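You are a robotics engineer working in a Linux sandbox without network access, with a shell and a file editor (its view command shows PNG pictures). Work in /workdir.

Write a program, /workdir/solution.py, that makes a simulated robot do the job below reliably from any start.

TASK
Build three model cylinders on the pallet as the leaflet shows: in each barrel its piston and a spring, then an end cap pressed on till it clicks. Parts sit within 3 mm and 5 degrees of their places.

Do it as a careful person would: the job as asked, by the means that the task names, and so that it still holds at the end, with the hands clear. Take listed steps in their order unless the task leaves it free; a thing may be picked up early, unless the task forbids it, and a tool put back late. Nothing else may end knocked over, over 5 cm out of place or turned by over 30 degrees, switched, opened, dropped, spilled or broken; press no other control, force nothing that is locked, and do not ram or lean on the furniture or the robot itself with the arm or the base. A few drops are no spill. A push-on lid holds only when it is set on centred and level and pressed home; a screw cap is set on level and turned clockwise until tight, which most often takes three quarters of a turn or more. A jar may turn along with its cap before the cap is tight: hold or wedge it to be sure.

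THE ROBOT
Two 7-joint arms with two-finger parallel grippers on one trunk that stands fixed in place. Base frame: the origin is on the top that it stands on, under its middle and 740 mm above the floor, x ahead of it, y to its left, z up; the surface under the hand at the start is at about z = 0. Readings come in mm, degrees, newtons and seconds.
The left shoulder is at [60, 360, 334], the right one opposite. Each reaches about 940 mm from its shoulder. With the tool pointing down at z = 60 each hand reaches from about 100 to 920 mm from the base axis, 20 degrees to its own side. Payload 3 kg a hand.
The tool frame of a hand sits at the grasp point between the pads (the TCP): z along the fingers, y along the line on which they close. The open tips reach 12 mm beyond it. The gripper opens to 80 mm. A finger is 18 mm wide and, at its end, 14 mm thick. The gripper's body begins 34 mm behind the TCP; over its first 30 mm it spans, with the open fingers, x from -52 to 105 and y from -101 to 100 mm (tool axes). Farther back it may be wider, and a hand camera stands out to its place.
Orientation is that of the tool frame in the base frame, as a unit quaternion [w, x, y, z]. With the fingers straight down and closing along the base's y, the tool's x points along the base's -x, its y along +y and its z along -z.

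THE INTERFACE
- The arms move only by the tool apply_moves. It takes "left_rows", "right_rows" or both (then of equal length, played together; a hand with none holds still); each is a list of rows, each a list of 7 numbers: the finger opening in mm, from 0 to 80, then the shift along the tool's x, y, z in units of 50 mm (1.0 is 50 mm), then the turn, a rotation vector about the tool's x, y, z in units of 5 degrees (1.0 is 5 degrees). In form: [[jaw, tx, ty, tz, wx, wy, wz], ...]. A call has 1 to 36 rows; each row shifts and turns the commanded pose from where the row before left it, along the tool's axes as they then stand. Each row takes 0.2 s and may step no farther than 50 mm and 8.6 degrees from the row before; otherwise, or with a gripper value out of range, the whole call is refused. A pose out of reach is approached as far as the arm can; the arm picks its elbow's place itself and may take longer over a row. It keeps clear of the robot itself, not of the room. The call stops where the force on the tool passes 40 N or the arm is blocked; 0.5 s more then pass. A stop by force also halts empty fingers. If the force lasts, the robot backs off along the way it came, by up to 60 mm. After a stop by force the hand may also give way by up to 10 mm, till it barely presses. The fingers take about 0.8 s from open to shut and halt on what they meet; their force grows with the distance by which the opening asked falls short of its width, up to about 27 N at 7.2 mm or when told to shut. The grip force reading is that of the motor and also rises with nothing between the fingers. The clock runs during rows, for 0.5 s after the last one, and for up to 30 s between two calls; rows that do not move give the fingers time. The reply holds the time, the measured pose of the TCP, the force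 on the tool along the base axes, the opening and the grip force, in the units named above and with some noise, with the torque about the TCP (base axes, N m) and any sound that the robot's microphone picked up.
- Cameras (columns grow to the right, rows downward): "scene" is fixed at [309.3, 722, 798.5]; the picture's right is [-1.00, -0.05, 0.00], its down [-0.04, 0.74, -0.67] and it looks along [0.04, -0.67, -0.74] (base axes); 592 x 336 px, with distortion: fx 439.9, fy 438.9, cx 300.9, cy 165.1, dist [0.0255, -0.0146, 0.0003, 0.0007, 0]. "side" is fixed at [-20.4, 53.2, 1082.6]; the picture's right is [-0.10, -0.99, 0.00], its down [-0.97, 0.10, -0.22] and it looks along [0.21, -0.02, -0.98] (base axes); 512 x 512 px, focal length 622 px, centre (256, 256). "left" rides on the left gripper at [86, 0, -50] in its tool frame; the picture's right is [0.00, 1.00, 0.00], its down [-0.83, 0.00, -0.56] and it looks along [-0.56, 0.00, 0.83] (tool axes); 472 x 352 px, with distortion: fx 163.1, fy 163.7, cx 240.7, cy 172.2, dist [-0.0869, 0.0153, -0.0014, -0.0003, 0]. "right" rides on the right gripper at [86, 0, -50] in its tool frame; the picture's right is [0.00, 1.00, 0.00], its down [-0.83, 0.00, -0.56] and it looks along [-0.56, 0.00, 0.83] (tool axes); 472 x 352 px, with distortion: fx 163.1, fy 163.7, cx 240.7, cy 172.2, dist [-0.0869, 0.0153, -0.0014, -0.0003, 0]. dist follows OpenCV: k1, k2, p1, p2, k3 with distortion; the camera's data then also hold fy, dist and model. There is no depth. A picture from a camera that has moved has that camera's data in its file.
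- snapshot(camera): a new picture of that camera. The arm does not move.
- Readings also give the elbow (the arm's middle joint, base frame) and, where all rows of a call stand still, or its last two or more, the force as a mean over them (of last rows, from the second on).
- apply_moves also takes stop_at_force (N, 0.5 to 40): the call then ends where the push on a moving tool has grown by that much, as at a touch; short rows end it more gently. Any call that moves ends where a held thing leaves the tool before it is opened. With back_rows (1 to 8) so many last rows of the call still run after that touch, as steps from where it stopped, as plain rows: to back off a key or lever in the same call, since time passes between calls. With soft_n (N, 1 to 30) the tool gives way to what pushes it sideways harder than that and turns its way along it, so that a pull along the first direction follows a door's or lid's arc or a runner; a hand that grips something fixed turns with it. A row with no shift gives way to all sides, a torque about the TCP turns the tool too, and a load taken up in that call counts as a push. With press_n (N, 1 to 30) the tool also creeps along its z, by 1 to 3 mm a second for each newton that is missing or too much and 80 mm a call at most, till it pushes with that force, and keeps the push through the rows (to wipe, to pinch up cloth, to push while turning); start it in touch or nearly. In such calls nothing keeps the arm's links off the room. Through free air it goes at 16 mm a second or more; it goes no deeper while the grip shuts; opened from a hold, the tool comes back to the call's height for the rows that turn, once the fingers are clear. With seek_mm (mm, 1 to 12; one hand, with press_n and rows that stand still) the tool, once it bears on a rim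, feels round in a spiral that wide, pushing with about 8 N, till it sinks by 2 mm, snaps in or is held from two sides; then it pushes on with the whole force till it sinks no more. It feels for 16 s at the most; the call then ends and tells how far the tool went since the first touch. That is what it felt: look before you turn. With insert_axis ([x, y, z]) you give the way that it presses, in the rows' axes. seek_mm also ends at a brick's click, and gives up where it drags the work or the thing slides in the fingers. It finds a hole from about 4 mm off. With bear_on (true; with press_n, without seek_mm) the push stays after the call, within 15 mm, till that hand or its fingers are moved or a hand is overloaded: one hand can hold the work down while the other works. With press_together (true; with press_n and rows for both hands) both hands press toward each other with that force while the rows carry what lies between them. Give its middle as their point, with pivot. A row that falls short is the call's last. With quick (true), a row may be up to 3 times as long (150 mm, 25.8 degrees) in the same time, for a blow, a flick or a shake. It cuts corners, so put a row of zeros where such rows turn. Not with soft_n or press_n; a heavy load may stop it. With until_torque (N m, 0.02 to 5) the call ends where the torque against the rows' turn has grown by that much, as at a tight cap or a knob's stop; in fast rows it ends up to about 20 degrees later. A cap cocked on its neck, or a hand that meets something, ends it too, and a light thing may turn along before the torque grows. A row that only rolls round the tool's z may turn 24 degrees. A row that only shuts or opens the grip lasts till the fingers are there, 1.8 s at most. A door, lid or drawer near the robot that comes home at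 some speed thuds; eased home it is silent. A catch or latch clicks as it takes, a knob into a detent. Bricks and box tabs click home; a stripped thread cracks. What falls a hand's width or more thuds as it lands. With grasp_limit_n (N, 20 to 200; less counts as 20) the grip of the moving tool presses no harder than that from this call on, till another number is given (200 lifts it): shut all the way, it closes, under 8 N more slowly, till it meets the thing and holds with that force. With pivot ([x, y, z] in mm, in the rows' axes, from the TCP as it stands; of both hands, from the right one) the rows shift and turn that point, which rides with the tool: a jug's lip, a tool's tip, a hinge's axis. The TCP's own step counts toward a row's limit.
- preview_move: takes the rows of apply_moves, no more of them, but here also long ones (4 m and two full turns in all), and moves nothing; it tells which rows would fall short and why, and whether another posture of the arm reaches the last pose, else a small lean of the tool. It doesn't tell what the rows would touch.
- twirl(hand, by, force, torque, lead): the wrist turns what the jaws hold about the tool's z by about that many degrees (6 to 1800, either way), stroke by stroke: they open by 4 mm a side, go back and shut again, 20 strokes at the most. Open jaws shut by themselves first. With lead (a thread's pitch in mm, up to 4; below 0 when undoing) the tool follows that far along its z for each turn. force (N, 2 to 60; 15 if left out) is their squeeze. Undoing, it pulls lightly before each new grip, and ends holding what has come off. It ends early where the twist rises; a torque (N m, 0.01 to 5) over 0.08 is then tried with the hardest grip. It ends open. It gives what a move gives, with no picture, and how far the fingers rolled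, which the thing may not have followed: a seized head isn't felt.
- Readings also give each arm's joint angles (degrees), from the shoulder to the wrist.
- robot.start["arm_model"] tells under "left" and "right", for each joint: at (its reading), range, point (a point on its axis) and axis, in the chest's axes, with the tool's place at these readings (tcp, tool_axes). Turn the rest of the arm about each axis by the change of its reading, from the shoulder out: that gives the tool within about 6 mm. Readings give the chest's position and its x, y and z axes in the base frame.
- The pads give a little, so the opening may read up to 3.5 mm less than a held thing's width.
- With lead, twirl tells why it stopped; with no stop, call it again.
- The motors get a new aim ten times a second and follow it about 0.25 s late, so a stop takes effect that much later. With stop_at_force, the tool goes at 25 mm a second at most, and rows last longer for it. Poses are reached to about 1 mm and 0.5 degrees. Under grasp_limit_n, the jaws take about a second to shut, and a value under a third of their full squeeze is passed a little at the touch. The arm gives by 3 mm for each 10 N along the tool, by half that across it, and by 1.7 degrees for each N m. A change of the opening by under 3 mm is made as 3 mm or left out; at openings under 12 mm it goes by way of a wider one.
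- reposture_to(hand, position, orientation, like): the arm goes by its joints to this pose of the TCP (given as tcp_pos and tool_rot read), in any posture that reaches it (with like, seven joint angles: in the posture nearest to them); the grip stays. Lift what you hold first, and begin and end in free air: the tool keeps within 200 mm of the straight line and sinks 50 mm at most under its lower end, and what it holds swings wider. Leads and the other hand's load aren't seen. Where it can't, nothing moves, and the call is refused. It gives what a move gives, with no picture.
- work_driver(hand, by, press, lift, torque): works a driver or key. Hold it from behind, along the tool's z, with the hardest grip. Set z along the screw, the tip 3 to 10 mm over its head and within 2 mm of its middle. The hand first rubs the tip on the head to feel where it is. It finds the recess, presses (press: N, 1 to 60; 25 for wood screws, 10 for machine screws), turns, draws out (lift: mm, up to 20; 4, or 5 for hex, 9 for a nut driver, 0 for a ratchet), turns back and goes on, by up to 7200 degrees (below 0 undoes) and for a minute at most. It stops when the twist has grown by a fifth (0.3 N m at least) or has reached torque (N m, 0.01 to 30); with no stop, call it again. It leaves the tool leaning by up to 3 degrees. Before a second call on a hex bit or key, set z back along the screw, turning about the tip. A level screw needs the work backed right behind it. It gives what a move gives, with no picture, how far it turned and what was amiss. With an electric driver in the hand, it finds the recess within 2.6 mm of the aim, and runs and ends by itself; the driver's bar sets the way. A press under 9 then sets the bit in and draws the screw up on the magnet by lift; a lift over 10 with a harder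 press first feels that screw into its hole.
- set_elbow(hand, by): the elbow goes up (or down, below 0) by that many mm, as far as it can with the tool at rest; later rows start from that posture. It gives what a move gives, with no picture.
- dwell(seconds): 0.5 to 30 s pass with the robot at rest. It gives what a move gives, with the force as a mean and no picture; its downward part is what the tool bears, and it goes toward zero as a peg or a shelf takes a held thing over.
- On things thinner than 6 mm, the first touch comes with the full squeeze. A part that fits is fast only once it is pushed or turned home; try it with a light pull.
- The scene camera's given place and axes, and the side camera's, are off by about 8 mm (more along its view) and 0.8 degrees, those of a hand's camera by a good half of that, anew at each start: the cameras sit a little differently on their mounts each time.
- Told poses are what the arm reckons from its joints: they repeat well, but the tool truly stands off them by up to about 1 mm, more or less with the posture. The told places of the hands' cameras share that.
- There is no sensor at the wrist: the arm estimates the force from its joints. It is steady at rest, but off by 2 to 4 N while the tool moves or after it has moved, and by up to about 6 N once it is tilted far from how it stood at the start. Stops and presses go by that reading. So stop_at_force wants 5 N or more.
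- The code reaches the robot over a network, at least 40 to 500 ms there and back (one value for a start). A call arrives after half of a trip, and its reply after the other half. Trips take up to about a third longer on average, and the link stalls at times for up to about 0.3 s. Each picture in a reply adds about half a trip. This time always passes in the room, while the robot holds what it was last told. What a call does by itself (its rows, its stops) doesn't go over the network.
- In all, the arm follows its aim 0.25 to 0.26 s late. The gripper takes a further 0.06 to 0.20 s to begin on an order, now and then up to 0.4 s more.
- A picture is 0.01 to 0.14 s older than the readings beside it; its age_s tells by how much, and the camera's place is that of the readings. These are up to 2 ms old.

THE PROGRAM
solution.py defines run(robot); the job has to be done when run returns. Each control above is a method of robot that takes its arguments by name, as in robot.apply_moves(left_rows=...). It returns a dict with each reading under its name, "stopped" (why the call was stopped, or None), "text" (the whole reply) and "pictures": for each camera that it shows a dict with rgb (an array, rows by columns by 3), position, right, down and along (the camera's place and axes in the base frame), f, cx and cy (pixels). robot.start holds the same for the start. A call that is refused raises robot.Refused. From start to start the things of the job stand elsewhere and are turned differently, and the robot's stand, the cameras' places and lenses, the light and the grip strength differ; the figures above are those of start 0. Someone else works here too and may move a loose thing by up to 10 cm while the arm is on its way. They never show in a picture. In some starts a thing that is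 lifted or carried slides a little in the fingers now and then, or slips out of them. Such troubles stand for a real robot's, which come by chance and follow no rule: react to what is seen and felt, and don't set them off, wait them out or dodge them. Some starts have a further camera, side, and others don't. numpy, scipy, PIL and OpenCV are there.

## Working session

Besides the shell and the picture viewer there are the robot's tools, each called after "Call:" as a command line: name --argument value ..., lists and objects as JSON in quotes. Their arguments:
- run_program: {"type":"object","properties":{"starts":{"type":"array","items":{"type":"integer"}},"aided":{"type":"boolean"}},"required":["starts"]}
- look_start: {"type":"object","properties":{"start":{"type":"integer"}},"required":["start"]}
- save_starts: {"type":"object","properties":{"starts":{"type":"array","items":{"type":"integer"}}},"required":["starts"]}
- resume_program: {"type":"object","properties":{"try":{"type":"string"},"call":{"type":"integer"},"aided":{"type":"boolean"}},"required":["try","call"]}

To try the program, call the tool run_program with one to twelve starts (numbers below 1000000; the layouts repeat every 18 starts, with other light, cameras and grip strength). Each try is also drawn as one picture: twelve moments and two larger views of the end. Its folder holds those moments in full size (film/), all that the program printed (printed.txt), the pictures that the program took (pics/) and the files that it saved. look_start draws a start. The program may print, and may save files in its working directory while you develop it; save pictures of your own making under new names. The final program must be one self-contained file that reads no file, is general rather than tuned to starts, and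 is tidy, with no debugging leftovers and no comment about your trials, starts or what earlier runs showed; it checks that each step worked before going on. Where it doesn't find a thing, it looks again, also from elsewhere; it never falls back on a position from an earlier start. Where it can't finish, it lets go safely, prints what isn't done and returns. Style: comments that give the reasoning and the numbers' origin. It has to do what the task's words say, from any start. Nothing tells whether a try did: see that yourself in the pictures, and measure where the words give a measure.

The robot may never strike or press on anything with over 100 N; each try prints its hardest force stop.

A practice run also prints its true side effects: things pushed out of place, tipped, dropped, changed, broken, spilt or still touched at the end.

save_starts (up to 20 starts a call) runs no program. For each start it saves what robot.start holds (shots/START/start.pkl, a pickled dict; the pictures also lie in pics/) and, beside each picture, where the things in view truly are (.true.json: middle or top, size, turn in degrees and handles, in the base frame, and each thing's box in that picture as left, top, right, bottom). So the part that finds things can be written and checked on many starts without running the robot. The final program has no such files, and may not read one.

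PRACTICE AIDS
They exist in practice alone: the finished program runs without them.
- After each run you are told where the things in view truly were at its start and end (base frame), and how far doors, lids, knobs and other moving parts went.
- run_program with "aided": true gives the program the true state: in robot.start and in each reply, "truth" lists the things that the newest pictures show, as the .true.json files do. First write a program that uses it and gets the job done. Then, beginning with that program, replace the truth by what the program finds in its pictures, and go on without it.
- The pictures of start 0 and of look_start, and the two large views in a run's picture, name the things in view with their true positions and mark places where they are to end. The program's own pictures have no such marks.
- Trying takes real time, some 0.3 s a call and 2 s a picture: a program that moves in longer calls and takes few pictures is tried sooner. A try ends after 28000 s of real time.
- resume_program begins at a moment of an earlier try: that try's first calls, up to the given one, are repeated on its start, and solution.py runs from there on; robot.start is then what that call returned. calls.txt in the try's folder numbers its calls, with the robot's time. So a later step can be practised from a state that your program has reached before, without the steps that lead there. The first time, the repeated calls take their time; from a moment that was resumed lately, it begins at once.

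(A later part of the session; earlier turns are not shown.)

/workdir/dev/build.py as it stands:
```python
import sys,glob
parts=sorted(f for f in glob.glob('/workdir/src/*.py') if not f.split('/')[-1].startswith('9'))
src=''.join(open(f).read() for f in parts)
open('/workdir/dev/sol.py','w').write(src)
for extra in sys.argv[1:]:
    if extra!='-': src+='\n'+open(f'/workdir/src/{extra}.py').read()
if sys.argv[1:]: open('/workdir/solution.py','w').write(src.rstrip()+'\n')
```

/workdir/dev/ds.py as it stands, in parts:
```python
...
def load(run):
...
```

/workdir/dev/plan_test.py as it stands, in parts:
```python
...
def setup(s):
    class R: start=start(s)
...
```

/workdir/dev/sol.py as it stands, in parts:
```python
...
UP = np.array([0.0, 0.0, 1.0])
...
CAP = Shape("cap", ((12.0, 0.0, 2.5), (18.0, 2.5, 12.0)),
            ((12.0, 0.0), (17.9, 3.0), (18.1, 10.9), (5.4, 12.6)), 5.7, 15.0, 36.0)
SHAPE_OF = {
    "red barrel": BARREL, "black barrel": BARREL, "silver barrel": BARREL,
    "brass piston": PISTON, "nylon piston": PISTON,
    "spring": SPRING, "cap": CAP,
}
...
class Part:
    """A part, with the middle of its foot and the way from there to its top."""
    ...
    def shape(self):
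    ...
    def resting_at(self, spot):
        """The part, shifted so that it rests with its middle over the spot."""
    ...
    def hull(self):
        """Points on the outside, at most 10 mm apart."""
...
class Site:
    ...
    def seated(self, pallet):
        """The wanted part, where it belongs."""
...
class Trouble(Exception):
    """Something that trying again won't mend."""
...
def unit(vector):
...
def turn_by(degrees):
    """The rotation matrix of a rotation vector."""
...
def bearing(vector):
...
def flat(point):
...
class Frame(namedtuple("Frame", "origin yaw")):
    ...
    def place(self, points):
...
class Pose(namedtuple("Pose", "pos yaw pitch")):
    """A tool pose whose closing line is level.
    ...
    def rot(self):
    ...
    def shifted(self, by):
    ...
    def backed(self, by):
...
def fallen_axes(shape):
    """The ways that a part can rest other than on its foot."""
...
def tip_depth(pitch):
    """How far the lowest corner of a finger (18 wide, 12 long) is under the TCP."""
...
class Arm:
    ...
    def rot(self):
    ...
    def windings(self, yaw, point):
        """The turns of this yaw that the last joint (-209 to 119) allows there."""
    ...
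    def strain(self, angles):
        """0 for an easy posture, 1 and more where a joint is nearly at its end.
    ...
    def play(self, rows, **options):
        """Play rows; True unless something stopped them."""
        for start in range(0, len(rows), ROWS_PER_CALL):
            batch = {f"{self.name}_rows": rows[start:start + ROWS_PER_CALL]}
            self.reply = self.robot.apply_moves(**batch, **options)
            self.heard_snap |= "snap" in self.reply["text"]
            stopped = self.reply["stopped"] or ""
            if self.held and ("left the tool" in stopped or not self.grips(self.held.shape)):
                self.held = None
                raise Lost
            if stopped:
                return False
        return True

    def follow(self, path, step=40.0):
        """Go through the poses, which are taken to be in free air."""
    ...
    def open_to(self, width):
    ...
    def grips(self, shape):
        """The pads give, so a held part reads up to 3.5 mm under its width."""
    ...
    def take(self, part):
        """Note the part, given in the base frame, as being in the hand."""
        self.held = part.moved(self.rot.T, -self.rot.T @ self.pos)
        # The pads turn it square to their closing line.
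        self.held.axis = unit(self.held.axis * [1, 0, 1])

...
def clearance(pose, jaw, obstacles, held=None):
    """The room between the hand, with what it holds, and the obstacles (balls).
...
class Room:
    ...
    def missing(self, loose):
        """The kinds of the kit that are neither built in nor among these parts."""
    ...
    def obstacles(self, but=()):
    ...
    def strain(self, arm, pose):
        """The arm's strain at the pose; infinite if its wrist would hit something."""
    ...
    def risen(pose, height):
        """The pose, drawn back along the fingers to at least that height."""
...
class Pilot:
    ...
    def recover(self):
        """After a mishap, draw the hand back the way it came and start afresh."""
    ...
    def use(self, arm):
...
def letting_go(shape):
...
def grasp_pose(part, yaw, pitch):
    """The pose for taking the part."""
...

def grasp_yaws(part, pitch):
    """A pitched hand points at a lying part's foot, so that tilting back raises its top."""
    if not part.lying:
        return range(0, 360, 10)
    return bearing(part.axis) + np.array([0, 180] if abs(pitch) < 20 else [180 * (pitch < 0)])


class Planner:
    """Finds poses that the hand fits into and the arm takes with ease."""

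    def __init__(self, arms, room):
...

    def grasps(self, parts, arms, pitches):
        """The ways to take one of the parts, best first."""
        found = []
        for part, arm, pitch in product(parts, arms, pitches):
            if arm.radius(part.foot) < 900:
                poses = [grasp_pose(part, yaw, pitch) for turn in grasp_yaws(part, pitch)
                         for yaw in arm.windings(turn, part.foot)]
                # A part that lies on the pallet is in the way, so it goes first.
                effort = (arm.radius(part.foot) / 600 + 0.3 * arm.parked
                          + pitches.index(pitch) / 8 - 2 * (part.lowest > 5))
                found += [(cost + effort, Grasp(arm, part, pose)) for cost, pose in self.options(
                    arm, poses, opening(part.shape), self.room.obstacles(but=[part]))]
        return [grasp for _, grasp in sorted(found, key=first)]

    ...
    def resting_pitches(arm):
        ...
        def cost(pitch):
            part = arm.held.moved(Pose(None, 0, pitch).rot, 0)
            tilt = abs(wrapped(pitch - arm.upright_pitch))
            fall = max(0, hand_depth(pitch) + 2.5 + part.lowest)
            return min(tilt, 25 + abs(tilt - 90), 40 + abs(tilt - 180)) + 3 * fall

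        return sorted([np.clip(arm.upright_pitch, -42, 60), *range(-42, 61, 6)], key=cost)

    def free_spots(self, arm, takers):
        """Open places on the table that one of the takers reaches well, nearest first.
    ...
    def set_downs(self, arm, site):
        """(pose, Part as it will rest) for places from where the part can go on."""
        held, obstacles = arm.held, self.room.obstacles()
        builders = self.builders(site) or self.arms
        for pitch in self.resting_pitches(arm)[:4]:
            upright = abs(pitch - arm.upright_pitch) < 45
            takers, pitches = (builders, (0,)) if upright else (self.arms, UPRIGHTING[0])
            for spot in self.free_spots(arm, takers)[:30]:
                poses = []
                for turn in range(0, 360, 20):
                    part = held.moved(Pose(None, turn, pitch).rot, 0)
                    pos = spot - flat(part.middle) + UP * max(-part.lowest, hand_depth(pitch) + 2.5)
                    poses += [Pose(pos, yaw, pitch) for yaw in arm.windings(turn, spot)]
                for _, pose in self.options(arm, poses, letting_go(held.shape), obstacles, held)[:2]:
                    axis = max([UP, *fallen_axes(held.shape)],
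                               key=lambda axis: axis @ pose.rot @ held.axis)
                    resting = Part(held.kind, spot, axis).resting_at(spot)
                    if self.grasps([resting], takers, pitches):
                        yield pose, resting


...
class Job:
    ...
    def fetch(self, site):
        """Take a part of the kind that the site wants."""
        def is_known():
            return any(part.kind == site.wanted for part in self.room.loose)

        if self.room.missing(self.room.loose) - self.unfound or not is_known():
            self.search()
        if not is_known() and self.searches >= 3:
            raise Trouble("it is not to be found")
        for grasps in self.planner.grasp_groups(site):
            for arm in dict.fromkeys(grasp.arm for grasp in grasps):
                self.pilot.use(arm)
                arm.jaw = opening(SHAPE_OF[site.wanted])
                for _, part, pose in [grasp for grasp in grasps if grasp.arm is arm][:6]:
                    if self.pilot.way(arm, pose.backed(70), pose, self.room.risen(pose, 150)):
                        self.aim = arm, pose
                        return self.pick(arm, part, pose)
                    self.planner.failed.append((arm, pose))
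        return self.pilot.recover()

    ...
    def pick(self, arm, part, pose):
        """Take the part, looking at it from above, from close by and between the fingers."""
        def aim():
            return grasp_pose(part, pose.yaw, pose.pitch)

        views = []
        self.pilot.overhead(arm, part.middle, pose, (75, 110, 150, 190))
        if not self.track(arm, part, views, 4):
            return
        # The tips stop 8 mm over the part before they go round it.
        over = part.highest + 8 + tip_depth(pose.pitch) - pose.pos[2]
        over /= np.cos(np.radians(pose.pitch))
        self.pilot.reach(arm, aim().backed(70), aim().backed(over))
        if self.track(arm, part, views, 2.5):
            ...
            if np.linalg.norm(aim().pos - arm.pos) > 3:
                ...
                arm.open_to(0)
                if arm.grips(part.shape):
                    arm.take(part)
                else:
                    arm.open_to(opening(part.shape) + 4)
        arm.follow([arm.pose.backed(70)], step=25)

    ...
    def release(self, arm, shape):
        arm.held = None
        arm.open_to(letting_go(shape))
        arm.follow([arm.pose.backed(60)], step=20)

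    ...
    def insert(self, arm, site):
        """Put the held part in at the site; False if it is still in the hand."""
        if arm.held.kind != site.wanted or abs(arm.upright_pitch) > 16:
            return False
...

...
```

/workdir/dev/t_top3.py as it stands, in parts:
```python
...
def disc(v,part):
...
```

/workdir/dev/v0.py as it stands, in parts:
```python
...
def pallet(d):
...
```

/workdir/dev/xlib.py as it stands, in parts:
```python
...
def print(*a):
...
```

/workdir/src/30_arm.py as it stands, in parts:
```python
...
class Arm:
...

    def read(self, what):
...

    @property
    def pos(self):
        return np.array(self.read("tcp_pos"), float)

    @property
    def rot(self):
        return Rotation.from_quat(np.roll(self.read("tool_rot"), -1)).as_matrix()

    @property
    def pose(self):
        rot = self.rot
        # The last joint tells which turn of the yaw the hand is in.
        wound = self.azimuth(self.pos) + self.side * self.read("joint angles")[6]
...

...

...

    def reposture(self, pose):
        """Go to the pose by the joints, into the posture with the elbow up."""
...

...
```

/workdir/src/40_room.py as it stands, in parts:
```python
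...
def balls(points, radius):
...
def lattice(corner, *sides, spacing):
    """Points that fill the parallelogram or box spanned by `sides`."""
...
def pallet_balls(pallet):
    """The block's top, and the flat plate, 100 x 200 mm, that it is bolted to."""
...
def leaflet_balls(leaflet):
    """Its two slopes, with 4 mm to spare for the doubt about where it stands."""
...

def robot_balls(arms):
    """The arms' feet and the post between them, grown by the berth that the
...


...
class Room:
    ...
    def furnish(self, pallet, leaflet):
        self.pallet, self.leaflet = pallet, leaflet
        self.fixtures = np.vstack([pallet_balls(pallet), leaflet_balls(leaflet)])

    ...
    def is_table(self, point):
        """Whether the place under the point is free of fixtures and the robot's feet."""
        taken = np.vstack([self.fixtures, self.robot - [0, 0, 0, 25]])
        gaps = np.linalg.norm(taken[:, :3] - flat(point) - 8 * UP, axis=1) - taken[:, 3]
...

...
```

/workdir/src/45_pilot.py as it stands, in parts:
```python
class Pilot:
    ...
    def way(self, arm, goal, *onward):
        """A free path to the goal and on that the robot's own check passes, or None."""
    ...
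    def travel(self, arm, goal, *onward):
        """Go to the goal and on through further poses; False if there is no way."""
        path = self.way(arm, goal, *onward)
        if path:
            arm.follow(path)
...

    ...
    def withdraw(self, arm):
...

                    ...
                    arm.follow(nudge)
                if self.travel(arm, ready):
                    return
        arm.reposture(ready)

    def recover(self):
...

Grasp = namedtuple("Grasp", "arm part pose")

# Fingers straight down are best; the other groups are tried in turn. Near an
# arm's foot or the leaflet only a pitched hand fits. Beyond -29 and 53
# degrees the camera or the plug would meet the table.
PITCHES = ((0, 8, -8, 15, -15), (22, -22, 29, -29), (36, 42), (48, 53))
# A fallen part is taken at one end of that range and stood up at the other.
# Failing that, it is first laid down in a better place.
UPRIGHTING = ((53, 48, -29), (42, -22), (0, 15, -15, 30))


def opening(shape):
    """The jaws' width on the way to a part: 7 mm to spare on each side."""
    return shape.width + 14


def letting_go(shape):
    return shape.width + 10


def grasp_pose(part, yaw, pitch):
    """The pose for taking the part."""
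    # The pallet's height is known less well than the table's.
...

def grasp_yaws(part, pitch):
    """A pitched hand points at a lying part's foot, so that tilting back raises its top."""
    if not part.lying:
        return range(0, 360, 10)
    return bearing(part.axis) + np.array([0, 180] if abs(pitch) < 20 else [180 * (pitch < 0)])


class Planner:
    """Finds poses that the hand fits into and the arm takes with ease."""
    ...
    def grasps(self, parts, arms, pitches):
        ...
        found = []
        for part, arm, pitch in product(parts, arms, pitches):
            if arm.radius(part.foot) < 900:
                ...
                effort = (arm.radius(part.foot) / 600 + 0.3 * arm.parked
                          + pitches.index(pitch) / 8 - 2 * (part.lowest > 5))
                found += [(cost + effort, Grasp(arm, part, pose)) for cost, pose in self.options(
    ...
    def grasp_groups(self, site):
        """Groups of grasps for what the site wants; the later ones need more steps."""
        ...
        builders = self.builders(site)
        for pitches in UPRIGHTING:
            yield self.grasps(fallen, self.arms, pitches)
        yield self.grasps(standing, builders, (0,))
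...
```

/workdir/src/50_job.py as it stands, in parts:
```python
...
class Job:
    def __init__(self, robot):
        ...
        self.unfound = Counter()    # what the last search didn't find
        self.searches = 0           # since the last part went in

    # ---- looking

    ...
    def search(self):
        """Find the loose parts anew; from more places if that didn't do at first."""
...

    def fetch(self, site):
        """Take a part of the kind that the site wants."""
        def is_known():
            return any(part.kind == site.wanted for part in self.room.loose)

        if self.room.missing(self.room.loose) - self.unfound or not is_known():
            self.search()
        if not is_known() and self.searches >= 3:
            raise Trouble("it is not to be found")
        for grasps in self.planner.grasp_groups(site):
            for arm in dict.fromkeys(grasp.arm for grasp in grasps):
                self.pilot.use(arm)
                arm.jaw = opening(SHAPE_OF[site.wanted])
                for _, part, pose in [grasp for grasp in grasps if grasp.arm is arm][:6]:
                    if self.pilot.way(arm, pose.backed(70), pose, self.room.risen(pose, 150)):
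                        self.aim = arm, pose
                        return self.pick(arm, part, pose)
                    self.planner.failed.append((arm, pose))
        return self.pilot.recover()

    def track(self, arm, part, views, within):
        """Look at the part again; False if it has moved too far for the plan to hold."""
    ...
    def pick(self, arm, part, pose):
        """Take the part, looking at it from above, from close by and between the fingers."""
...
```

```bash
cd /workdir && python3 - <<'EOF'
import re
def sub(f,a,b,n=1):
    s=open(f).read(); assert s.count(a)>=1,(f,a); open(f,'w').write(s.replace(a,b,n))
# elbow
sub('src/30_arm.py','''    def reposture(self, pose):''','''    @property
    def elbow_is_out(self):
        """Joint 3 stays within 40 degrees unless the arm had to swing its elbow."""
        return abs(self.read("joint angles")[2]) > 45

    def raise_elbow(self):
        """The arm keeps a swung elbow, and later winds its shoulder up with it."""
        if self.elbow_is_out:
            with suppress(self.robot.Refused):
                self.reply = self.robot.set_elbow(hand=self.name, by=300)

    def reposture(self, pose):''')
sub('src/45_pilot.py','''        path = self.way(arm, goal, *onward)
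        if path:''','''        arm.raise_elbow()
        path = self.way(arm, goal, *onward)
        if path:''')
sub('src/45_pilot.py','''                if self.travel(arm, ready):
                    return
        arm.reposture(ready)''','''                if self.travel(arm, ready):
                    break
        if arm.elbow_is_out or np.linalg.norm(arm.pos - ready.pos) > 10:
            arm.reposture(ready)''')
# partition
sub('src/40_room.py','''def robot_balls(arms):''','''def partition_balls():
    """A partition stands behind the table, 750 mm ahead or a little more."""
    return balls(lattice((765, -700, 0), (0, 1400, 0), (0, 0, 520), spacing=40), 30)


def robot_balls(arms):''')
sub('src/40_room.py','''np.vstack([pallet_balls(pallet), leaflet_balls(leaflet)])''','''np.vstack([pallet_balls(pallet), leaflet_balls(leaflet),
                                   partition_balls()])''')
sub('src/40_room.py','''self.robot - [0, 0, 0, 25]])''','''self.robot])''')
EOF
dev/E '017_start18' 'EVENT|STEP' 200 | sed -n 20,50p; dev/E '017_start24' 'EVENT|STEP' 200 | sed -n 15,45p
```

```text
[286] pick spring [415.8 -90.3 8.4] right 10 0
[311] seated spring 0.83 err [0.4 -0.2 -0.5] tilt 0
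[312] pick spring [272.3 262.6 8.6] right 50 0
[338] seated spring 0.86 err [-0.7 0.3 -0.5] tilt 0
[339] pick spring [457.1 -7.2 8.3] right 0 0
[364] seated spring 0.92 err [0.4 0.3 -0.5] tilt 0
[365] pick cap [411.3 -269.3 5.8] right 10 0
[392] seated cap 1.19 err [-0.8 -0.3 -1.5] tilt 0
[404] clicked
[409] pick cap [422.6 274.5 5.9] left -10 0
[419] EVENT stopped in row 3 (left hand): the held thing left the tool; the commanded pose is now the []
[419] EVENT lost cap
[419] EVENT recover
[474] found 2 views 99 114 worst [(1.5, 'cap')] missing {} strays []
[479] pick cap [425.4 275.4 6. ] left -10 0
[492] EVENT stopped in row 10 (left hand): the held thing left the tool; the commanded pose is now the ['heard: thud']
[492] EVENT lost cap
[492] EVENT recover
[547] found 2 views 118 133 worst [(1.2, 'cap')] missing {} strays [('cap', ([368.9, 156.7, 17.9]), ([-0.9, 0.3, 0. ]))]
[584] EVENT hindered ['attempt:1773', 'advance:1767', 'seek_dropped:1716', 'search:1525', 'in_turn:1263', 'use:1256', 'park:1250', 'follow:918']
[588] pick cap [351.6 331.3 6.1] right 50 0
[613] seated cap 1.16 err [-0.8 -1. -1.5] tilt 0
[622] clicked
[622] EVENT recover
[625] EVENT recover
[628] EVENT recover
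[631] EVENT recover
[634] EVENT recover
[637] EVENT recover
[640] EVENT recover
[643] EVENT recover
[234] pick nylon piston [316.1 -152.5 22. ] left -20 0
[258] seated nylon piston 0.9 err [-0. -0.8 0. ] tilt 0
[263] pick brass piston [348.4 236.3 21.9] right 40 0
[286] seated brass piston 0.71 err [-0.6 0.2 0. ] tilt 0
[287] pick spring [289.1 297.1 8.5] right 50 0
[314] seated spring 0.76 err [-0.5 -0.2 -0.5] tilt 0
[319] pick spring [234.3 -206. 8.4] left -50 0
[344] seated spring 0.68 err [0.5 -0.8 -0.5] tilt 0
[345] pick spring [361.4 91.4 8.4] left -10 0
[369] EVENT not seated spring 0.55 err [-0.4 -0.6 -0.5] tilt 0
[421] found 4 views 90 105 worst [(411.9, 'spring')] missing {} strays [('spring', ([41.5, -443.5, 8.4]), ([-0.2, -1. , 0. ]))]
[421] EVENT recover
[424] EVENT recover
[427] EVENT recover
[430] EVENT recover
[433] EVENT recover
[436] EVENT recover
[439] EVENT recover
[442] EVENT recover
[445] EVENT recover
[448] EVENT recover
[451] EVENT recover
[454] EVENT recover
[457] EVENT recover
[460] EVENT recover
[463] EVENT recover
[466] EVENT recover
[469] EVENT recover
[472] EVENT recover
[475] EVENT recover
[478] EVENT recover
```

```bash
cd /workdir && python3 - <<'EOF'
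def sub(f,a,b,n=1):
    s=open(f).read(); assert s.count(a)>=1,(f,a); open(f,'w').write(s.replace(a,b,n))
sub('src/45_pilot.py','''# A fallen part is taken at one end of that range and stood up at the other.
# Failing that, it is first laid down in a better place.
UPRIGHTING = ((53, 48, -29), (42, -22), (0, 15, -15, 30))
''','''# A fallen part is taken at one end of that range and stood up at the other.
UPRIGHTING = ((53, 48, -29), (42, -22))
# Failing that, it is taken in any way and laid down in a better place.
SHIFTING = (0, 15, -15, 30, -28, 44, 52)
''')
sub('src/45_pilot.py','''    """A pitched hand points at a lying part's foot, so that tilting back raises its top."""
    if not part.lying:
        return range(0, 360, 10)
    return bearing(part.axis) + np.array([0, 180] if abs(pitch) < 20 else [180 * (pitch < 0)])
''','''    """To raise a lying part's top by tilting back, the hand points at its foot.

    It may be a little askew, since the closing fingers turn the part.
    """
    if not part.lying:
        return range(0, 360, 10)
    ways = (0, 180) if pitch in SHIFTING else (180 * (pitch < 0),)
    return [bearing(part.axis) + way + skew for way in ways for skew in (0, -14, 14)]
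''')
sub('src/45_pilot.py','''        for pitches in UPRIGHTING:
            yield''','''        for pitches in (*UPRIGHTING, SHIFTING):
            yield''')
EOF
python3 dev/build.py; cat > dev/t_fall.py <<'EOF'
import sys,time;sys.path.insert(0,'/workdir/dev')
from plan_test import *
rng=np.random.default_rng(int(sys.argv[1]));N=int(sys.argv[2]);res=Counter();out=[]
for n in range(N):
    s=int(rng.integers(18));j=setup(s);layer=int(rng.choice([0,1,1,2,3,3]));k=int(rng.integers(3))
    for i in range(layer*3+k):
        site=j.room.sites[i%3];j.room.loose.remove([p for p in j.room.loose if p.kind==site.wanted][0]);site.parts.append(site.seated(j.room.pallet))
    site=j.room.sites[k];p=[p for p in j.room.loose if p.kind==site.wanted][0];j.room.loose.remove(p)
    j.room.loose=[q for q in j.room.loose if q.kind!=p.kind]
    ob=j.room.obstacles()
    while True:
        spot=flat(p.foot+(site.seated(j.room.pallet).foot-p.foot)*rng.uniform(0,1)**2+rng.normal(0,30,3))
        ax=fallen_axes(p.shape);axis=turn_by(UP*rng.uniform(0,360))@(ax[-1] if rng.random()<(0.7 if p.shape is CAP else 0.2) else ax[0])
        q=Part(p.kind,spot,axis).resting_at(spot);h=q.hull()
        loc=(h-j.room.pallet.origin)
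        if (np.linalg.norm(h[:,None,:2]-ob[None,:,:2],axis=2)-ob[:,3])[:,ob[:,2]<60].min()>0: break
    j.room.loose.append(q);t=time.time()
    for g,gs in enumerate(j.planner.grasp_groups(site)):
        if gs: break
    key=(p.shape.name,'lying' if q.lying else 'inv',g if gs else None);res[key]+=1
    if not gs: print(s,key,q.middle,int(bearing(q.axis)),'pallet',(q.middle-j.room.pallet.origin)[:2],'leaf',((q.middle-j.room.leaflet.origin)@turn_by(UP*j.room.leaflet.yaw))[:2],flush=True)
for k in sorted(res,key=str): print(k,res[k])
EOF
time python3 dev/t_fall.py 1 150
python3 - <<'EOF'
import sys;sys.path.insert(0,'/workdir/dev')
from plan_test import *
m=[]
for s in range(18):
    j=setup(s);R=j.room.robot
    m.append(min((round((np.linalg.norm(R[:,:3]-flat(p.foot)-8*UP,axis=1)-R[:,3]).min()),p.kind) for p in j.room.loose))
print(m)
EOF
```

```text
7 ('barrel', 'lying', None) [211.99 -69.05  18.  ] 77 pallet [-78.01 -99.05] leaf [-293.95   63.29]
11 ('barrel', 'lying', None) [206.84  75.46  18.  ] 87 pallet [-83.16 -54.54] leaf [-281.65  -53.41]
13 ('piston', 'lying', None) [369.26 -64.61   9.27] -118 pallet [ 79.26 -44.61] leaf [-109.01   24.59]
11 ('barrel', 'lying', None) [193.94  78.08  18.  ] -158 pallet [-96.06 -51.92] leaf [-294.76  -52.16]
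16 ('piston', 'lying', None) [181.13  -6.17   9.27] 116 pallet [-108.87   13.83] leaf [-277.32  137.31]
9 ('spring', 'lying', None) [193.36 276.75   8.4 ] 74 pallet [-96.64 146.75] leaf [-312.65  100.72]
14 ('cap', 'lying', None) [369.71 162.96  18.  ] -141 pallet [79.71 32.96] leaf [-111.58  -25.56]
16 ('barrel', 'lying', None) [294.53 107.16  18.  ] -33 pallet [  4.53 127.16] leaf [-165.92  252.61]
15 ('cap', 'lying', None) [204.85  48.52  18.  ] 97 pallet [-85.15  18.52] leaf [-277.51  136.97]
1 ('piston', 'lying', None) [133.26 197.61   9.27] 66 pallet [-106.74  117.61] leaf [-334.8   137.63]
6 ('barrel', 'lying', None) [ 140.81 -153.2    18.  ] -33 pallet [ -99.19 -133.2 ] leaf [-326.34 -129.54]
16 ('piston', 'lying', None) [372.75 -78.15   9.27] 71 pallet [ 82.75 -58.15] leaf [-84.48  68.7 ]
15 ('cap', 'inv', None) [190.61  61.22   6.  ] 0 pallet [-99.39  31.22] leaf [-290.83  150.64]
0 ('piston', 'lying', None) [197.59  74.7    9.27] -86 pallet [-92.41  44.7 ] leaf [-296.13  -53.95]
13 ('piston', 'lying', None) [130.8  -89.27   9.27] 72 pallet [-159.2   -69.27] leaf [-348.18    8.27]
4 ('cap', 'lying', None) [366.55 -52.73  18.  ] 114 pallet [ 76.55 -82.73] leaf [-105.71 -110.87]
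16 ('piston', 'lying', None) [182.73  36.58   9.27] -17 pallet [-107.27   56.58] leaf [-276.47  180.09]
16 ('piston', 'lying', None) [ 374.25 -105.1     9.27] 176 pallet [ 84.25 -85.1 ] leaf [-82.5   41.77]
17 ('spring', 'lying', None) [224.09  41.76   8.4 ] -87 pallet [-65.91  11.76] leaf [-269.92 -111.86]
5 ('piston', 'lying', None) [366.82 -52.91   9.27] -168 pallet [ 76.82 -82.91] leaf [-86.18 -63.91]
10 ('barrel', 'lying', None) [272.73 -96.86  18.  ] 115 pallet [ -17.27 -126.86] leaf [-216.63  -80.17]
17 ('barrel', 'lying', None) [408.52 265.92  18.  ] -97 pallet [118.52 235.92] leaf [-81.6  109.05]
16 ('piston', 'lying', None) [373.52 -83.27   9.27] -144 pallet [ 83.52 -63.27] leaf [-83.62  63.59]
1 ('piston', 'lying', None) [183.5  207.32   9.27] 30 pallet [-56.5  127.32] leaf [-284.94  149.08]
5 ('piston', 'lying', None) [370.77 -20.37   9.27] 171 pallet [ 80.77 -50.37] leaf [-82.23 -31.37]
15 ('piston', 'lying', None) [288.72 -87.25   9.27] 159 pallet [  -1.28 -117.25] leaf [-203.31   -4.31]
11 ('piston', 'lying', None) [184.51 308.64   9.27] -99 pallet [-105.49  178.64] leaf [-328.23  176.15]
6 ('barrel', 'lying', None) [133.5  -96.51  18.  ] 145 pallet [-106.5   -76.51] leaf [-325.69  -72.39]
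('barrel', 'inv', 0) 3
('barrel', 'lying', 0) 4
('barrel', 'lying', 1) 1
('barrel', 'lying', 2) 4
('barrel', 'lying', None) 8
('cap', 'inv', 0) 22
('cap', 'inv', None) 1
('cap', 'lying', 0) 9
('cap', 'lying', 2) 5
('cap', 'lying', None) 3
('piston', 'lying', 0) 14
('piston', 'lying', 1) 5
('piston', 'lying', 2) 23
('piston', 'lying', None) 14
('spring', 'lying', 0) 16
('spring', 'lying', 1) 1
('spring', 'lying', 2) 15
('spring', 'lying', None) 2
[(100, 'silver barrel'), (48, 'spring'), (19, 'cap'), (45, 'nylon piston'), (58, 'spring'), (35, 'brass piston'), (99, 'brass piston'), (56, 'cap'), (90, 'cap'), (98, 'spring'), (35, 'spring'), (61, 'brass piston'), (76, 'cap'), (42, 'cap'), (46, 'black barrel'), (66, 'black barrel'), (75, 'cap'), (149, 'spring')]
real	2m9.713s
user	2m2.423s
sys	0m0.604s
```

```bash
cd /workdir && cat > dev/ed.py <<'EOF'
def sub(f,a,b,n=1):
    import glob
    f=glob.glob(f'/workdir/src/{f}*')[0]
    s=open(f).read(); assert s.count(a)>=1,(f,a); open(f,'w').write(s.replace(a,b,n))
EOF
python3 - <<'EOF'
import sys;sys.path.insert(0,'/workdir/dev')
from ed import sub
sub('45','''# A fallen part is taken at one end of that range and stood up at the other.
UPRIGHTING = ((53, 48, -29), (42, -22))
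# Failing that, it is taken in any way and laid down in a better place.
SHIFTING = (0, 15, -15, 30, -28, 44, 52)


def opening(shape):
    """The jaws' width on the way to a part: 7 mm to spare on each side."""
    return shape.width + 14
''','''# A fallen part is taken at one end of that range and stood up at the other,
# for which the fingers have to close across it. Failing that, it is taken by
# its ends or even askew, and laid down in a better place. Each entry gives
# pitches, and turns of the hand from across the part.
UPRIGHTING = ((53, 48, -29), (0, -8, 8))
SOME_PITCHES = (0, 15, -15, 30, -28, 44)
FALLEN_GRASPS = (UPRIGHTING, ((42, -22), (0, -8, 8)),
                 (SOME_PITCHES, range(0, 360, 90)), (SOME_PITCHES, range(0, 360, 15)))


def opening(part, pose):
    """The jaws' width on the way to a part: 7 mm to spare on each side."""
    closing = pose.rot[:, 1]
    if abs(part.axis @ closing) < 0.2:
        return part.shape.width + 14
    return 2 * np.abs((part.hull() - pose.pos) @ closing).max() + 14
''')
sub('45','''def grasp_yaws(part, pitch):
    """To raise a lying part's top by tilting back, the hand points at its foot.

    It may be a little askew, since the closing fingers turn the part.
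    """
    if not part.lying:
        return range(0, 360, 10)
    ways = (0, 180) if pitch in SHIFTING else (180 * (pitch < 0),)
    return [bearing(part.axis) + way + skew for way in ways for skew in (0, -14, 14)]
''','''def grasp_yaws(part, pitch, turns):
    """At turn 0 the hand points at a lying part's foot, so that tilting back raises its top."""
    if not part.lying:
        return range(0, 360, 10)
    return bearing(part.axis) + 180 * (pitch < 0) + np.array(turns)
''')
sub('45','''    def grasps(self, parts, arms, pitches):''','''    def grasps(self, parts, arms, pitches, turns=()):''')
sub('45','''                poses = [grasp_pose(part, yaw, pitch) for turn in grasp_yaws(part, pitch)
                         for yaw in arm.windings(turn, part.foot)]
''','''                poses = [grasp_pose(part, yaw, pitch) for turn in grasp_yaws(part, pitch, turns)
                         for yaw in arm.windings(turn, part.foot)]
                jaw = max((opening(part, pose) for pose in poses), default=0)
''')
sub('45','''arm, poses, opening(part.shape), self''','''arm, poses, jaw, self''')
sub('45','''        for pitches in (*UPRIGHTING, SHIFTING):
            yield self.grasps(fallen, self.arms, pitches)''','''        for pitches, turns in FALLEN_GRASPS:
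            yield self.grasps(fallen, self.arms, pitches, turns)''')
sub('45','''            return min(tilt, 25 + abs(tilt - 90), 40 + abs(tilt - 180)) + 3 * fall

        return''','''            return min(tilt, 25 + abs(tilt - 90), 40 + abs(tilt - 180)) + 3 * fall

        if arm.holds_askew:
            return [arm.pose.pitch]
        return''')
sub('45','''            upright = abs(pitch - arm.upright_pitch) < 45
            takers, pitches = (builders, (0,)) if upright else (self.arms, UPRIGHTING[0])
''','''            upright = (Pose(None, 0, pitch).rot @ held.axis)[2] > 0.7
            takers, way = (builders, [(0,)]) if upright else (self.arms, UPRIGHTING)
''')
sub('45','''self.grasps([resting], takers, pitches)''','''self.grasps([resting], takers, *way)''')
sub('30','''            if self.held and ("left the tool" in stopped or not self.grips(self.held.shape)):''','''            if self.held and ("left the tool" in stopped or self.is_empty):''')
sub('30','''    @property
    def upright_pitch(self):''','''    @property
    def is_empty(self):
        """Whether the fingers have shut on nothing. The thinnest grip reads 6.5 mm."""
        return self.read("grip_width") < 4

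    @property
    def holds_askew(self):
        """Whether the held part points along the closing line, more or less."""
        return abs(self.held.axis[1]) > 0.3

    @property
    def upright_pitch(self):''')
sub('30','''        # The pads turn it square to their closing line.
        self.held.axis = unit(self.held.axis * [1, 0, 1])''','''        if not self.holds_askew:
            # The pads turn it square to their closing line.
            self.held.axis = unit(self.held.axis * [1, 0, 1])''')
sub('50','''                arm.jaw = opening(SHAPE_OF[site.wanted])
                for _, part, pose in [grasp for grasp in grasps if grasp.arm is arm][:6]:
''','''                for _, part, pose in [grasp for grasp in grasps if grasp.arm is arm][:6]:
                    arm.jaw = opening(part, pose)
''')
sub('50','''                if arm.grips(part.shape):
                    arm.take(part)
                else:
                    arm.open_to(opening(part.shape) + 4)''','''                if arm.grips(part.shape) or part.lying and not arm.is_empty:
                    arm.take(part)
                else:
                    arm.open_to(opening(part, pose) + 4)''')
sub('50','''        arm.open_to(letting_go(shape))
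        arm.follow([arm.pose.backed(60)]''','''        arm.open_to(max(letting_go(shape), arm.read("grip_width") + 10))
        arm.follow([arm.pose.backed(60)]''')
sub('50','''        if arm.held.kind != site.wanted or abs(arm.upright_pitch) > 16:''','''        if arm.held.kind != site.wanted or arm.holds_askew or abs(arm.upright_pitch) > 16:''')
EOF
python3 dev/build.py; (python3 dev/t_fall.py 1 150 > /tmp/f1 & python3 dev/t_fall.py 2 150 > /tmp/f2; wait); cat /tmp/f1 /tmp/f2
```

```text
7 ('barrel', 'lying', None) [211.99 -69.05  18.  ] 77 pallet [-78.01 -99.05] leaf [-293.95   63.29]
11 ('barrel', 'lying', None) [206.84  75.46  18.  ] 87 pallet [-83.16 -54.54] leaf [-281.65  -53.41]
13 ('piston', 'lying', None) [369.26 -64.61   9.27] -118 pallet [ 79.26 -44.61] leaf [-109.01   24.59]
11 ('barrel', 'lying', None) [193.94  78.08  18.  ] -158 pallet [-96.06 -51.92] leaf [-294.76  -52.16]
16 ('piston', 'lying', None) [181.13  -6.17   9.27] 116 pallet [-108.87   13.83] leaf [-277.32  137.31]
15 ('cap', 'lying', None) [204.85  48.52  18.  ] 97 pallet [-85.15  18.52] leaf [-277.51  136.97]
16 ('piston', 'lying', None) [372.75 -78.15   9.27] 71 pallet [ 82.75 -58.15] leaf [-84.48  68.7 ]
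15 ('cap', 'inv', None) [190.61  61.22   6.  ] 0 pallet [-99.39  31.22] leaf [-290.83  150.64]
0 ('piston', 'lying', None) [197.59  74.7    9.27] -86 pallet [-92.41  44.7 ] leaf [-296.13  -53.95]
4 ('cap', 'lying', None) [366.55 -52.73  18.  ] 114 pallet [ 76.55 -82.73] leaf [-105.71 -110.87]
16 ('piston', 'lying', None) [182.73  36.58   9.27] -17 pallet [-107.27   56.58] leaf [-276.47  180.09]
17 ('spring', 'lying', None) [224.09  41.76   8.4 ] -87 pallet [-65.91  11.76] leaf [-269.92 -111.86]
17 ('piston', 'lying', None) [461.74 232.31   9.27] -7 pallet [171.74 202.31] leaf [-28.98  74.52]
10 ('barrel', 'lying', None) [272.73 -96.86  18.  ] 115 pallet [ -17.27 -126.86] leaf [-216.63  -80.17]
16 ('piston', 'lying', None) [373.52 -83.27   9.27] -144 pallet [ 83.52 -63.27] leaf [-83.62  63.59]
5 ('piston', 'lying', None) [370.77 -20.37   9.27] 171 pallet [ 80.77 -50.37] leaf [-82.23 -31.37]
15 ('piston', 'lying', None) [288.72 -87.25   9.27] 159 pallet [  -1.28 -117.25] leaf [-203.31   -4.31]
('barrel', 'inv', 0) 3
('barrel', 'lying', 0) 3
('barrel', 'lying', 2) 7
('barrel', 'lying', 3) 3
('barrel', 'lying', None) 4
('cap', 'inv', 0) 22
('cap', 'inv', None) 1
('cap', 'lying', 0) 7
('cap', 'lying', 1) 1
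('cap', 'lying', 2) 6
('cap', 'lying', 3) 1
('cap', 'lying', None) 2
('piston', 'lying', 0) 11
('piston', 'lying', 1) 7
('piston', 'lying', 2) 22
('piston', 'lying', 3) 7
('piston', 'lying', None) 9
('spring', 'lying', 0) 16
('spring', 'lying', 1) 1
('spring', 'lying', 2) 15
('spring', 'lying', 3) 1
('spring', 'lying', None) 1
13 ('piston', 'lying', None) [175.23 -59.18   9.27] 158 pallet [-114.77  -39.18] leaf [-302.73   36.79]
15 ('piston', 'lying', None) [170.78  -8.69   9.27] 16 pallet [-119.22  -38.69] leaf [-315.49   82.28]
14 ('spring', 'lying', None) [194.98 198.75   8.4 ] 42 pallet [-95.02  68.75] leaf [-283.39   22.34]
12 ('cap', 'inv', None) [212.88 -15.15   6.  ] 0 pallet [-77.12 -45.15] leaf [-262.35  -93.22]
16 ('piston', 'lying', None) [204.21  59.69   9.27] 135 pallet [-85.79  79.69] leaf [-255.4   203.57]
1 ('barrel', 'lying', None) [194.35 -71.45  18.  ] 168 pallet [ -45.65 -151.45] leaf [-264.36 -129.14]
17 ('spring', 'lying', None) [204.42  36.71   8.4 ] 94 pallet [-85.58   6.71] leaf [-289.68 -116.56]
10 ('barrel', 'inv', None) [62.56 60.05 16.  ] 0 pallet [-227.44   30.05] leaf [-415.34   91.01]
('barrel', 'inv', 0) 5
('barrel', 'inv', 2) 1
('barrel', 'inv', None) 1
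('barrel', 'lying', 0) 3
('barrel', 'lying', 1) 1
('barrel', 'lying', 2) 7
('barrel', 'lying', 3) 2
('barrel', 'lying', None) 1
('cap', 'inv', 0) 30
('cap', 'inv', 1) 2
('cap', 'inv', 2) 2
('cap', 'inv', None) 1
('cap', 'lying', 0) 5
('cap', 'lying', 1) 1
('cap', 'lying', 2) 7
('cap', 'lying', 3) 1
('piston', 'lying', 0) 17
('piston', 'lying', 1) 7
('piston', 'lying', 2) 20
('piston', 'lying', 3) 12
('piston', 'lying', None) 3
('spring', 'lying', 0) 9
('spring', 'lying', 2) 9
('spring', 'lying', 3) 1
('spring', 'lying', None) 2
```

```bash
cd /workdir && cat > dev/t_fall2.py <<'EOF'
import sys,time;sys.path.insert(0,'/workdir/dev')
from plan_test import *
C=[(7,'barrel',211.99,-69.05,77),(11,'barrel',206.84,75.46,87),(13,'piston',369.26,-64.61,-118),(11,'barrel',193.94,78.08,-158),(16,'piston',181.13,-6.17,116),(15,'cap',204.85,48.52,97),(16,'piston',372.75,-78.15,71),(0,'piston',197.59,74.7,-86),(4,'cap',366.55,-52.73,114),(16,'piston',182.73,36.58,-17),(17,'spring',224.09,41.76,-87),(17,'piston',461.74,232.31,-7),(10,'barrel',272.73,-96.86,115),(16,'piston',373.52,-83.27,-144),(5,'piston',370.77,-20.37,171),(15,'piston',288.72,-87.25,159),(13,'piston',175.23,-59.18,158),(15,'piston',170.78,-8.69,16),(14,'spring',194.98,198.75,42),(16,'piston',204.21,59.69,135)]
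for s,nm,x,y,b in C:
    j=setup(s);layer=['barrel','piston','spring','cap'].index(nm)
    for i in range(layer*3+1):
        site=j.room.sites[i%3];j.room.loose.remove([p for p in j.room.loose if p.kind==site.wanted][0]);site.parts.append(site.seated(j.room.pallet))
    site=j.room.sites[1];j.room.loose=[q for q in j.room.loose if q.kind!=site.wanted]
    sh=SHAPE_OF[site.wanted];spot=np.array([x,y,0.]);q=Part(site.wanted,spot,turn_by(UP*b)@fallen_axes(sh)[0]).resting_at(spot)
    ob=j.room.obstacles();out=[]
    for raise_,keep in((0,slice(None)),(0,slice(len(j.room.robot),None)),(6,slice(None))):
        best=[]
        for pitch in(0,8,-8,15,-15,22,-22,29,-29,36,44,52):
            for yaw in range(0,360,10):
                pose=grasp_pose(q,yaw,pitch).shifted(UP*raise_)
                c=min(clearance(pose.backed(by),opening(q,pose),ob[keep]) for by in(0,25,70))
                if c>1.5: best.append((c,pose))
        best.sort(key=first,reverse=True);r=None
        for c,pose in best:
            st=min(max(j.room.strain(a,pose._replace(yaw=w).backed(by)) for by in (0,70)) for a in j.arms for w in a.windings(pose.yaw,pose.pos))
            if st<1: r=(round(c,1),pose.yaw,pose.pitch);break
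        out.append((len(best),r))
    print(s,nm,x,y,out,flush=True)
EOF
python3 dev/t_fall2.py | sed 's/np.float64//g'
```

```text
7 barrel 211.99 -69.05 [(0, None), (0, None), (0, None)]
11 barrel 206.84 75.46 [(0, None), (0, None), (0, None)]
13 piston 369.26 -64.61 [(0, None), (0, None), (5, ((6.6), 10, 29))]
11 barrel 193.94 78.08 [(0, None), (0, None), (2, ((2.0), 330, 0))]
16 piston 181.13 -6.17 [(2, ((9.4), 170, 8)), (79, ((15.0), 160, 22)), (4, ((9.5), 170, 8))]
15 cap 204.85 48.52 [(4, ((4.9), 160, 22)), (40, ((15.0), 170, 44)), (6, ((6.1), 160, 22))]
16 piston 372.75 -78.15 [(4, ((3.5), 0, 29)), (4, ((3.5), 0, 29)), (6, ((8.8), 0, 29))]
0 piston 197.59 74.7 [(3, None), (52, ((15.0), 190, 36)), (5, None)]
4 cap 366.55 -52.73 [(1, ((1.5), 10, 29)), (1, ((1.5), 10, 29)), (7, ((6.4), 10, 29))]
16 piston 182.73 36.58 [(3, ((6.8), 340, -8)), (90, ((15.0), 140, 36)), (3, ((8.4), 330, -8))]
17 spring 224.09 41.76 [(0, None), (10, ((7.8), 180, 52)), (0, None)]
17 piston 461.74 232.31 [(36, ((10.7), 0, -15)), (36, ((10.7), 0, -15)), (50, ((13.5), 0, -15))]
10 barrel 272.73 -96.86 [(13, ((9.8), 270, 8)), (13, ((9.8), 270, 8)), (34, ((13.4), 270, 8))]
16 piston 373.52 -83.27 [(3, ((3.4), 350, 29)), (3, ((3.4), 350, 29)), (6, ((8.7), 350, 29))]
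5 piston 370.77 -20.37 [(0, None), (0, None), (6, ((6.4), 10, 29))]
15 piston 288.72 -87.25 [(6, ((6.3), 270, 44)), (6, ((6.3), 270, 44)), (16, ((10.2), 270, 44))]
13 piston 175.23 -59.18 [(0, None), (4, ((4.1), 350, 0)), (1, ((1.7), 140, 8))]
15 piston 170.78 -8.69 [(0, None), (100, ((15.0), 210, 22)), (1, ((2.7), 200, 0))]
14 spring 194.98 198.75 [(8, ((5.5), 200, 29)), (76, ((15.0), 150, 36)), (16, ((8.3), 20, -22))]
16 piston 204.21 59.69 [(8, ((2.5), 130, 36)), (50, ((15.0), 160, 36)), (10, ((3.4), 200, 15))]
```

```bash
cd /workdir && python3 - <<'EOF'
import sys;sys.path.insert(0,'/workdir/dev')
from ed import sub
s=open('src/45_pilot.py').read()
a=s.index('Grasp = namedtuple');b=s.index('def opening(')
s=s[:a]+'''Grasp = namedtuple("Grasp", "arm part pose")
# A family of grasps: its pitches, the best first; for a lying part the hand's
# turns from across it; and whether only the fingers' very ends take hold.
Style = namedtuple("Style", "pitches turns shallow", defaults=((), False))

# Fingers straight down are best. Near an arm's foot or the leaflet only a
# pitched hand fits. Beyond -29 and 53 degrees the camera or the plug would
# meet the table.
STRAIGHT = Style((0,))
LEANING = Style((8, -8, 15, -15))
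ANY_PITCH = (0, 8, -8, 15, -15, 22, -22, 29, -29, 36, 42, 48, 53)
STANDING_STYLES = (Style(ANY_PITCH[:5]), Style(ANY_PITCH[5:9]), Style(ANY_PITCH[9:11]),
                   Style(ANY_PITCH[11:]), Style(ANY_PITCH, shallow=True))
# A fallen part is taken at one end of that range and stood up at the other,
# for which the fingers have to close across it. Failing that, it is taken by
# its ends or even askew, and laid down in a better place.
UPRIGHTING = Style((53, 48, -29), (0, -8, 8))
FALLEN_STYLES = (UPRIGHTING, Style((42, -22), (0, -8, 8)), Style(ANY_PITCH, range(0, 360, 90)),
                 Style(ANY_PITCH, range(0, 360, 10), shallow=True))


'''+s[b:]
a=s.index('def grasp_pose(');b=s.index('class Planner')
s=s[:a]+'''def grasp_pose(part, yaw, pitch, shallow):
    """The pose for taking the part."""
    if part.lying:
        # Past the middle, the fingers clear a piston's disc. Their tips must
        # get under the line along which a round part is widest.
        point = part.foot + part.axis * part.height * 0.55
        tips = point[2] - (2.5 if shallow else tip_depth(pitch))
    else:
        point = part.middle
        tips = part.highest - 7 if shallow else part.lowest + part.shape.grip - 12
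    # The pallet's height is known less well than the table's.
    height = max(tips, part.lowest + (2.5 if part.lowest < 5 else 5.5)) + tip_depth(pitch)
    # A pitched finger's lowest corner lies ahead of the TCP, so the TCP keeps
    # back to bring that corner to the point.
    back = 11 * np.sin(np.radians(pitch)) ** 2 * np.sign(pitch)
    return Pose(flat(point) + turn_by(UP * yaw) @ [back, 0, height], yaw, pitch)


def grasp_poses(arm, part, pitch, style):
    """At turn 0 the hand points at a lying part's foot, so that tilting back raises its top."""
    turns = range(0, 360, 10)
    if part.lying:
        turns = bearing(part.axis) + 180 * (pitch < 0) + np.array(style.turns)
    return [grasp_pose(part, yaw, pitch, style.shallow)
            for turn in turns for yaw in arm.windings(turn, part.foot)]


'''+s[b:]
open('src/45_pilot.py','w').write(s)
sub('45','''    def grasps(self, parts, arms, pitches, turns=()):''','''    def grasps(self, parts, arms, style):''')
sub('45','''product(parts, arms, pitches):''','''product(parts, arms, style.pitches):''')
sub('45','''                poses = [grasp_pose(part, yaw, pitch) for turn in grasp_yaws(part, pitch, turns)
                         for yaw in arm.windings(turn, part.foot)]
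''','''                poses = grasp_poses(arm, part, pitch, style)
''')
sub('45','''+ pitches.index(pitch) / 8''','''+ style.pitches.index(pitch) / 8''')
sub('45','''        for pitches, turns in FALLEN_GRASPS:
            yield self.grasps(fallen, self.arms, pitches, turns)
        yield self.grasps(standing, builders, (0,))
        yield self.grasps(standing, builders, PITCHES[0][1:])
        for pitches in PITCHES:
            yield self.grasps(standing, self.arms, pitches)
''','''        for style in FALLEN_STYLES:
            yield self.grasps(fallen, self.arms, style)
        for style in (STRAIGHT, LEANING):
            yield self.grasps(standing, builders, style)
        for style in STANDING_STYLES:
            yield self.grasps(standing, self.arms, style)
''')
sub('45','''            takers, way = (builders, [(0,)]) if upright''','''            takers, style = (builders, STRAIGHT) if upright''')
sub('45','''takers, *way)''','''takers, style)''')
sub('50','''        def aim():
            return grasp_pose(part, pose.yaw, pose.pitch)

        views = []
''','''        def aim():
            return pose.shifted(part.middle - expected)

        views, expected = [], part.middle
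''')
EOF
python3 dev/build.py; (python3 dev/t_fall.py 1 150 > /tmp/f1 & python3 dev/t_fall.py 2 150 > /tmp/f2; wait); grep -h None /tmp/f1 /tmp/f2
```

```text
11 ('barrel', 'lying', None) [206.84  75.46  18.  ] 87 pallet [-83.16 -54.54] leaf [-281.65  -53.41]
0 ('piston', 'lying', None) [197.59  74.7    9.27] -86 pallet [-92.41  44.7 ] leaf [-296.13  -53.95]
17 ('spring', 'lying', None) [224.09  41.76   8.4 ] -87 pallet [-65.91  11.76] leaf [-269.92 -111.86]
17 ('piston', 'lying', None) [461.74 232.31   9.27] -7 pallet [171.74 202.31] leaf [-28.98  74.52]
('barrel', 'lying', None) 1
('piston', 'lying', None) 2
('spring', 'lying', None) 1
13 ('piston', 'lying', None) [175.23 -59.18   9.27] 158 pallet [-114.77  -39.18] leaf [-302.73   36.79]
15 ('piston', 'lying', None) [170.78  -8.69   9.27] 16 pallet [-119.22  -38.69] leaf [-315.49   82.28]
12 ('cap', 'inv', None) [212.88 -15.15   6.  ] 0 pallet [-77.12 -45.15] leaf [-262.35  -93.22]
16 ('piston', 'lying', None) [204.21  59.69   9.27] 135 pallet [-85.79  79.69] leaf [-255.4   203.57]
('cap', 'inv', None) 1
('piston', 'lying', None) 3
```

```bash
cd /workdir && python3 - <<'EOF'
import sys;sys.path.insert(0,'/workdir/dev')
from ed import sub
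s=open('src/50_job.py').read()
a=s.index('    def fetch(self, site):');b=s.index('    def track(')
s=s[:a]+'''    def fetch(self, site):
        """Take a part of the kind that the site wants."""
        if self.fruitless or self.room.missing(self.room.loose) - self.unfound:
            self.search()
        self.fruitless += 1
        for grasps in self.planner.grasp_groups(site):
            for arm in dict.fromkeys(grasp.arm for grasp in grasps):
                self.fruitless = 0
                self.pilot.use(arm)
                for _, part, pose in [grasp for grasp in grasps if grasp.arm is arm][:6]:
                    arm.jaw = opening(part, pose)
                    if self.pilot.way(arm, pose.backed(70), pose, self.room.risen(pose, 150)):
                        self.aim = arm, pose
                        return self.pick(arm, part, pose)
                    self.planner.failed.append((arm, pose))
        if self.fruitless > 3:
            self.fruitless = 0
            raise Trouble("it is not to be found, or lies where no hand fits")
        return self.pilot.recover()

'''+s[b:]
open('src/50_job.py','w').write(s)
sub('50','''        self.searches = 0           # since the last part went in
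''','''        self.searches = 0           # since the last part went in
        self.fruitless = 0          # times in a row that there was nothing to take
''')
EOF
python3 dev/build.py; cat dev/t_find.py; python3 - <<'EOF'
import sys;sys.path.insert(0,'/workdir/dev')
from ds import *
for r in ('017_start18','017_start19','017_start24'):
    L=load(r);print(r,[(e['i'],e['tag']) for e in L if e['tag'] in('search',)][::4], set(e['tag'] for e in L))
EOF
```

```text
from ds import *
import sol as S,time,collections
idf=S.identify;M=[]
def identify(*a): r=idf(*a);M.append(r);return r
S.identify=identify
for r in (sys.argv[1:] or RUNS):
    L,arms=prepared(S,r);V,_=views(L[:12],S,arms)
    for a in arms.values(): a.shoulder=np.array([60,360*a.side,334.])
    room=S.Room(list(arms.values()));room.furnish(arms['left'].pallet,S.find_leaflet(V));t=time.time();M.clear()
    F=S.find_parts(V,room);T=true_parts(S,[t for e in L[:12] for t in e['truth']])
    err=[min([np.linalg.norm(p.foot-q.foot) for q in T if q.kind==p.kind]) for p in F]
    false=[(round(m,2),p.kind,p.foot[:2].round().tolist()) for m,p in M if p and min(np.linalg.norm(p.foot-q.foot) for q in T)>22]
    print(r,len(F),'maxerr',round(max(err),1),'min merit',[(round(p.merit,2),p.kind) for p in F[-2:]],'false',sorted(false)[-1:],len(M),round(time.time()-t,1))
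017_start18 [(20, 'search'), (24, 'search'), (28, 'search'), (32, 'search'), (99, 'search'), (103, 'search'), (107, 'search'), (111, 'search'), (118, 'search'), (122, 'search'), (126, 'search'), (130, 'search'), (134, 'search'), (138, 'search'), (142, 'search')] {'sight_seat', 'shows', 'search', 'track', 'survey', 'insert', 'calibrate'}
017_start19 [(20, 'search'), (24, 'search'), (28, 'search'), (32, 'search')] {'sight_seat', 'shows', 'search', 'track', 'survey', 'insert', 'calibrate'}
017_start24 [(20, 'search'), (24, 'search'), (28, 'search'), (32, 'search'), (90, 'search'), (94, 'search'), (98, 'search'), (102, 'search')] {'sight_seat', 'shows', 'search', 'track', 'survey', 'insert', 'calibrate'}
```

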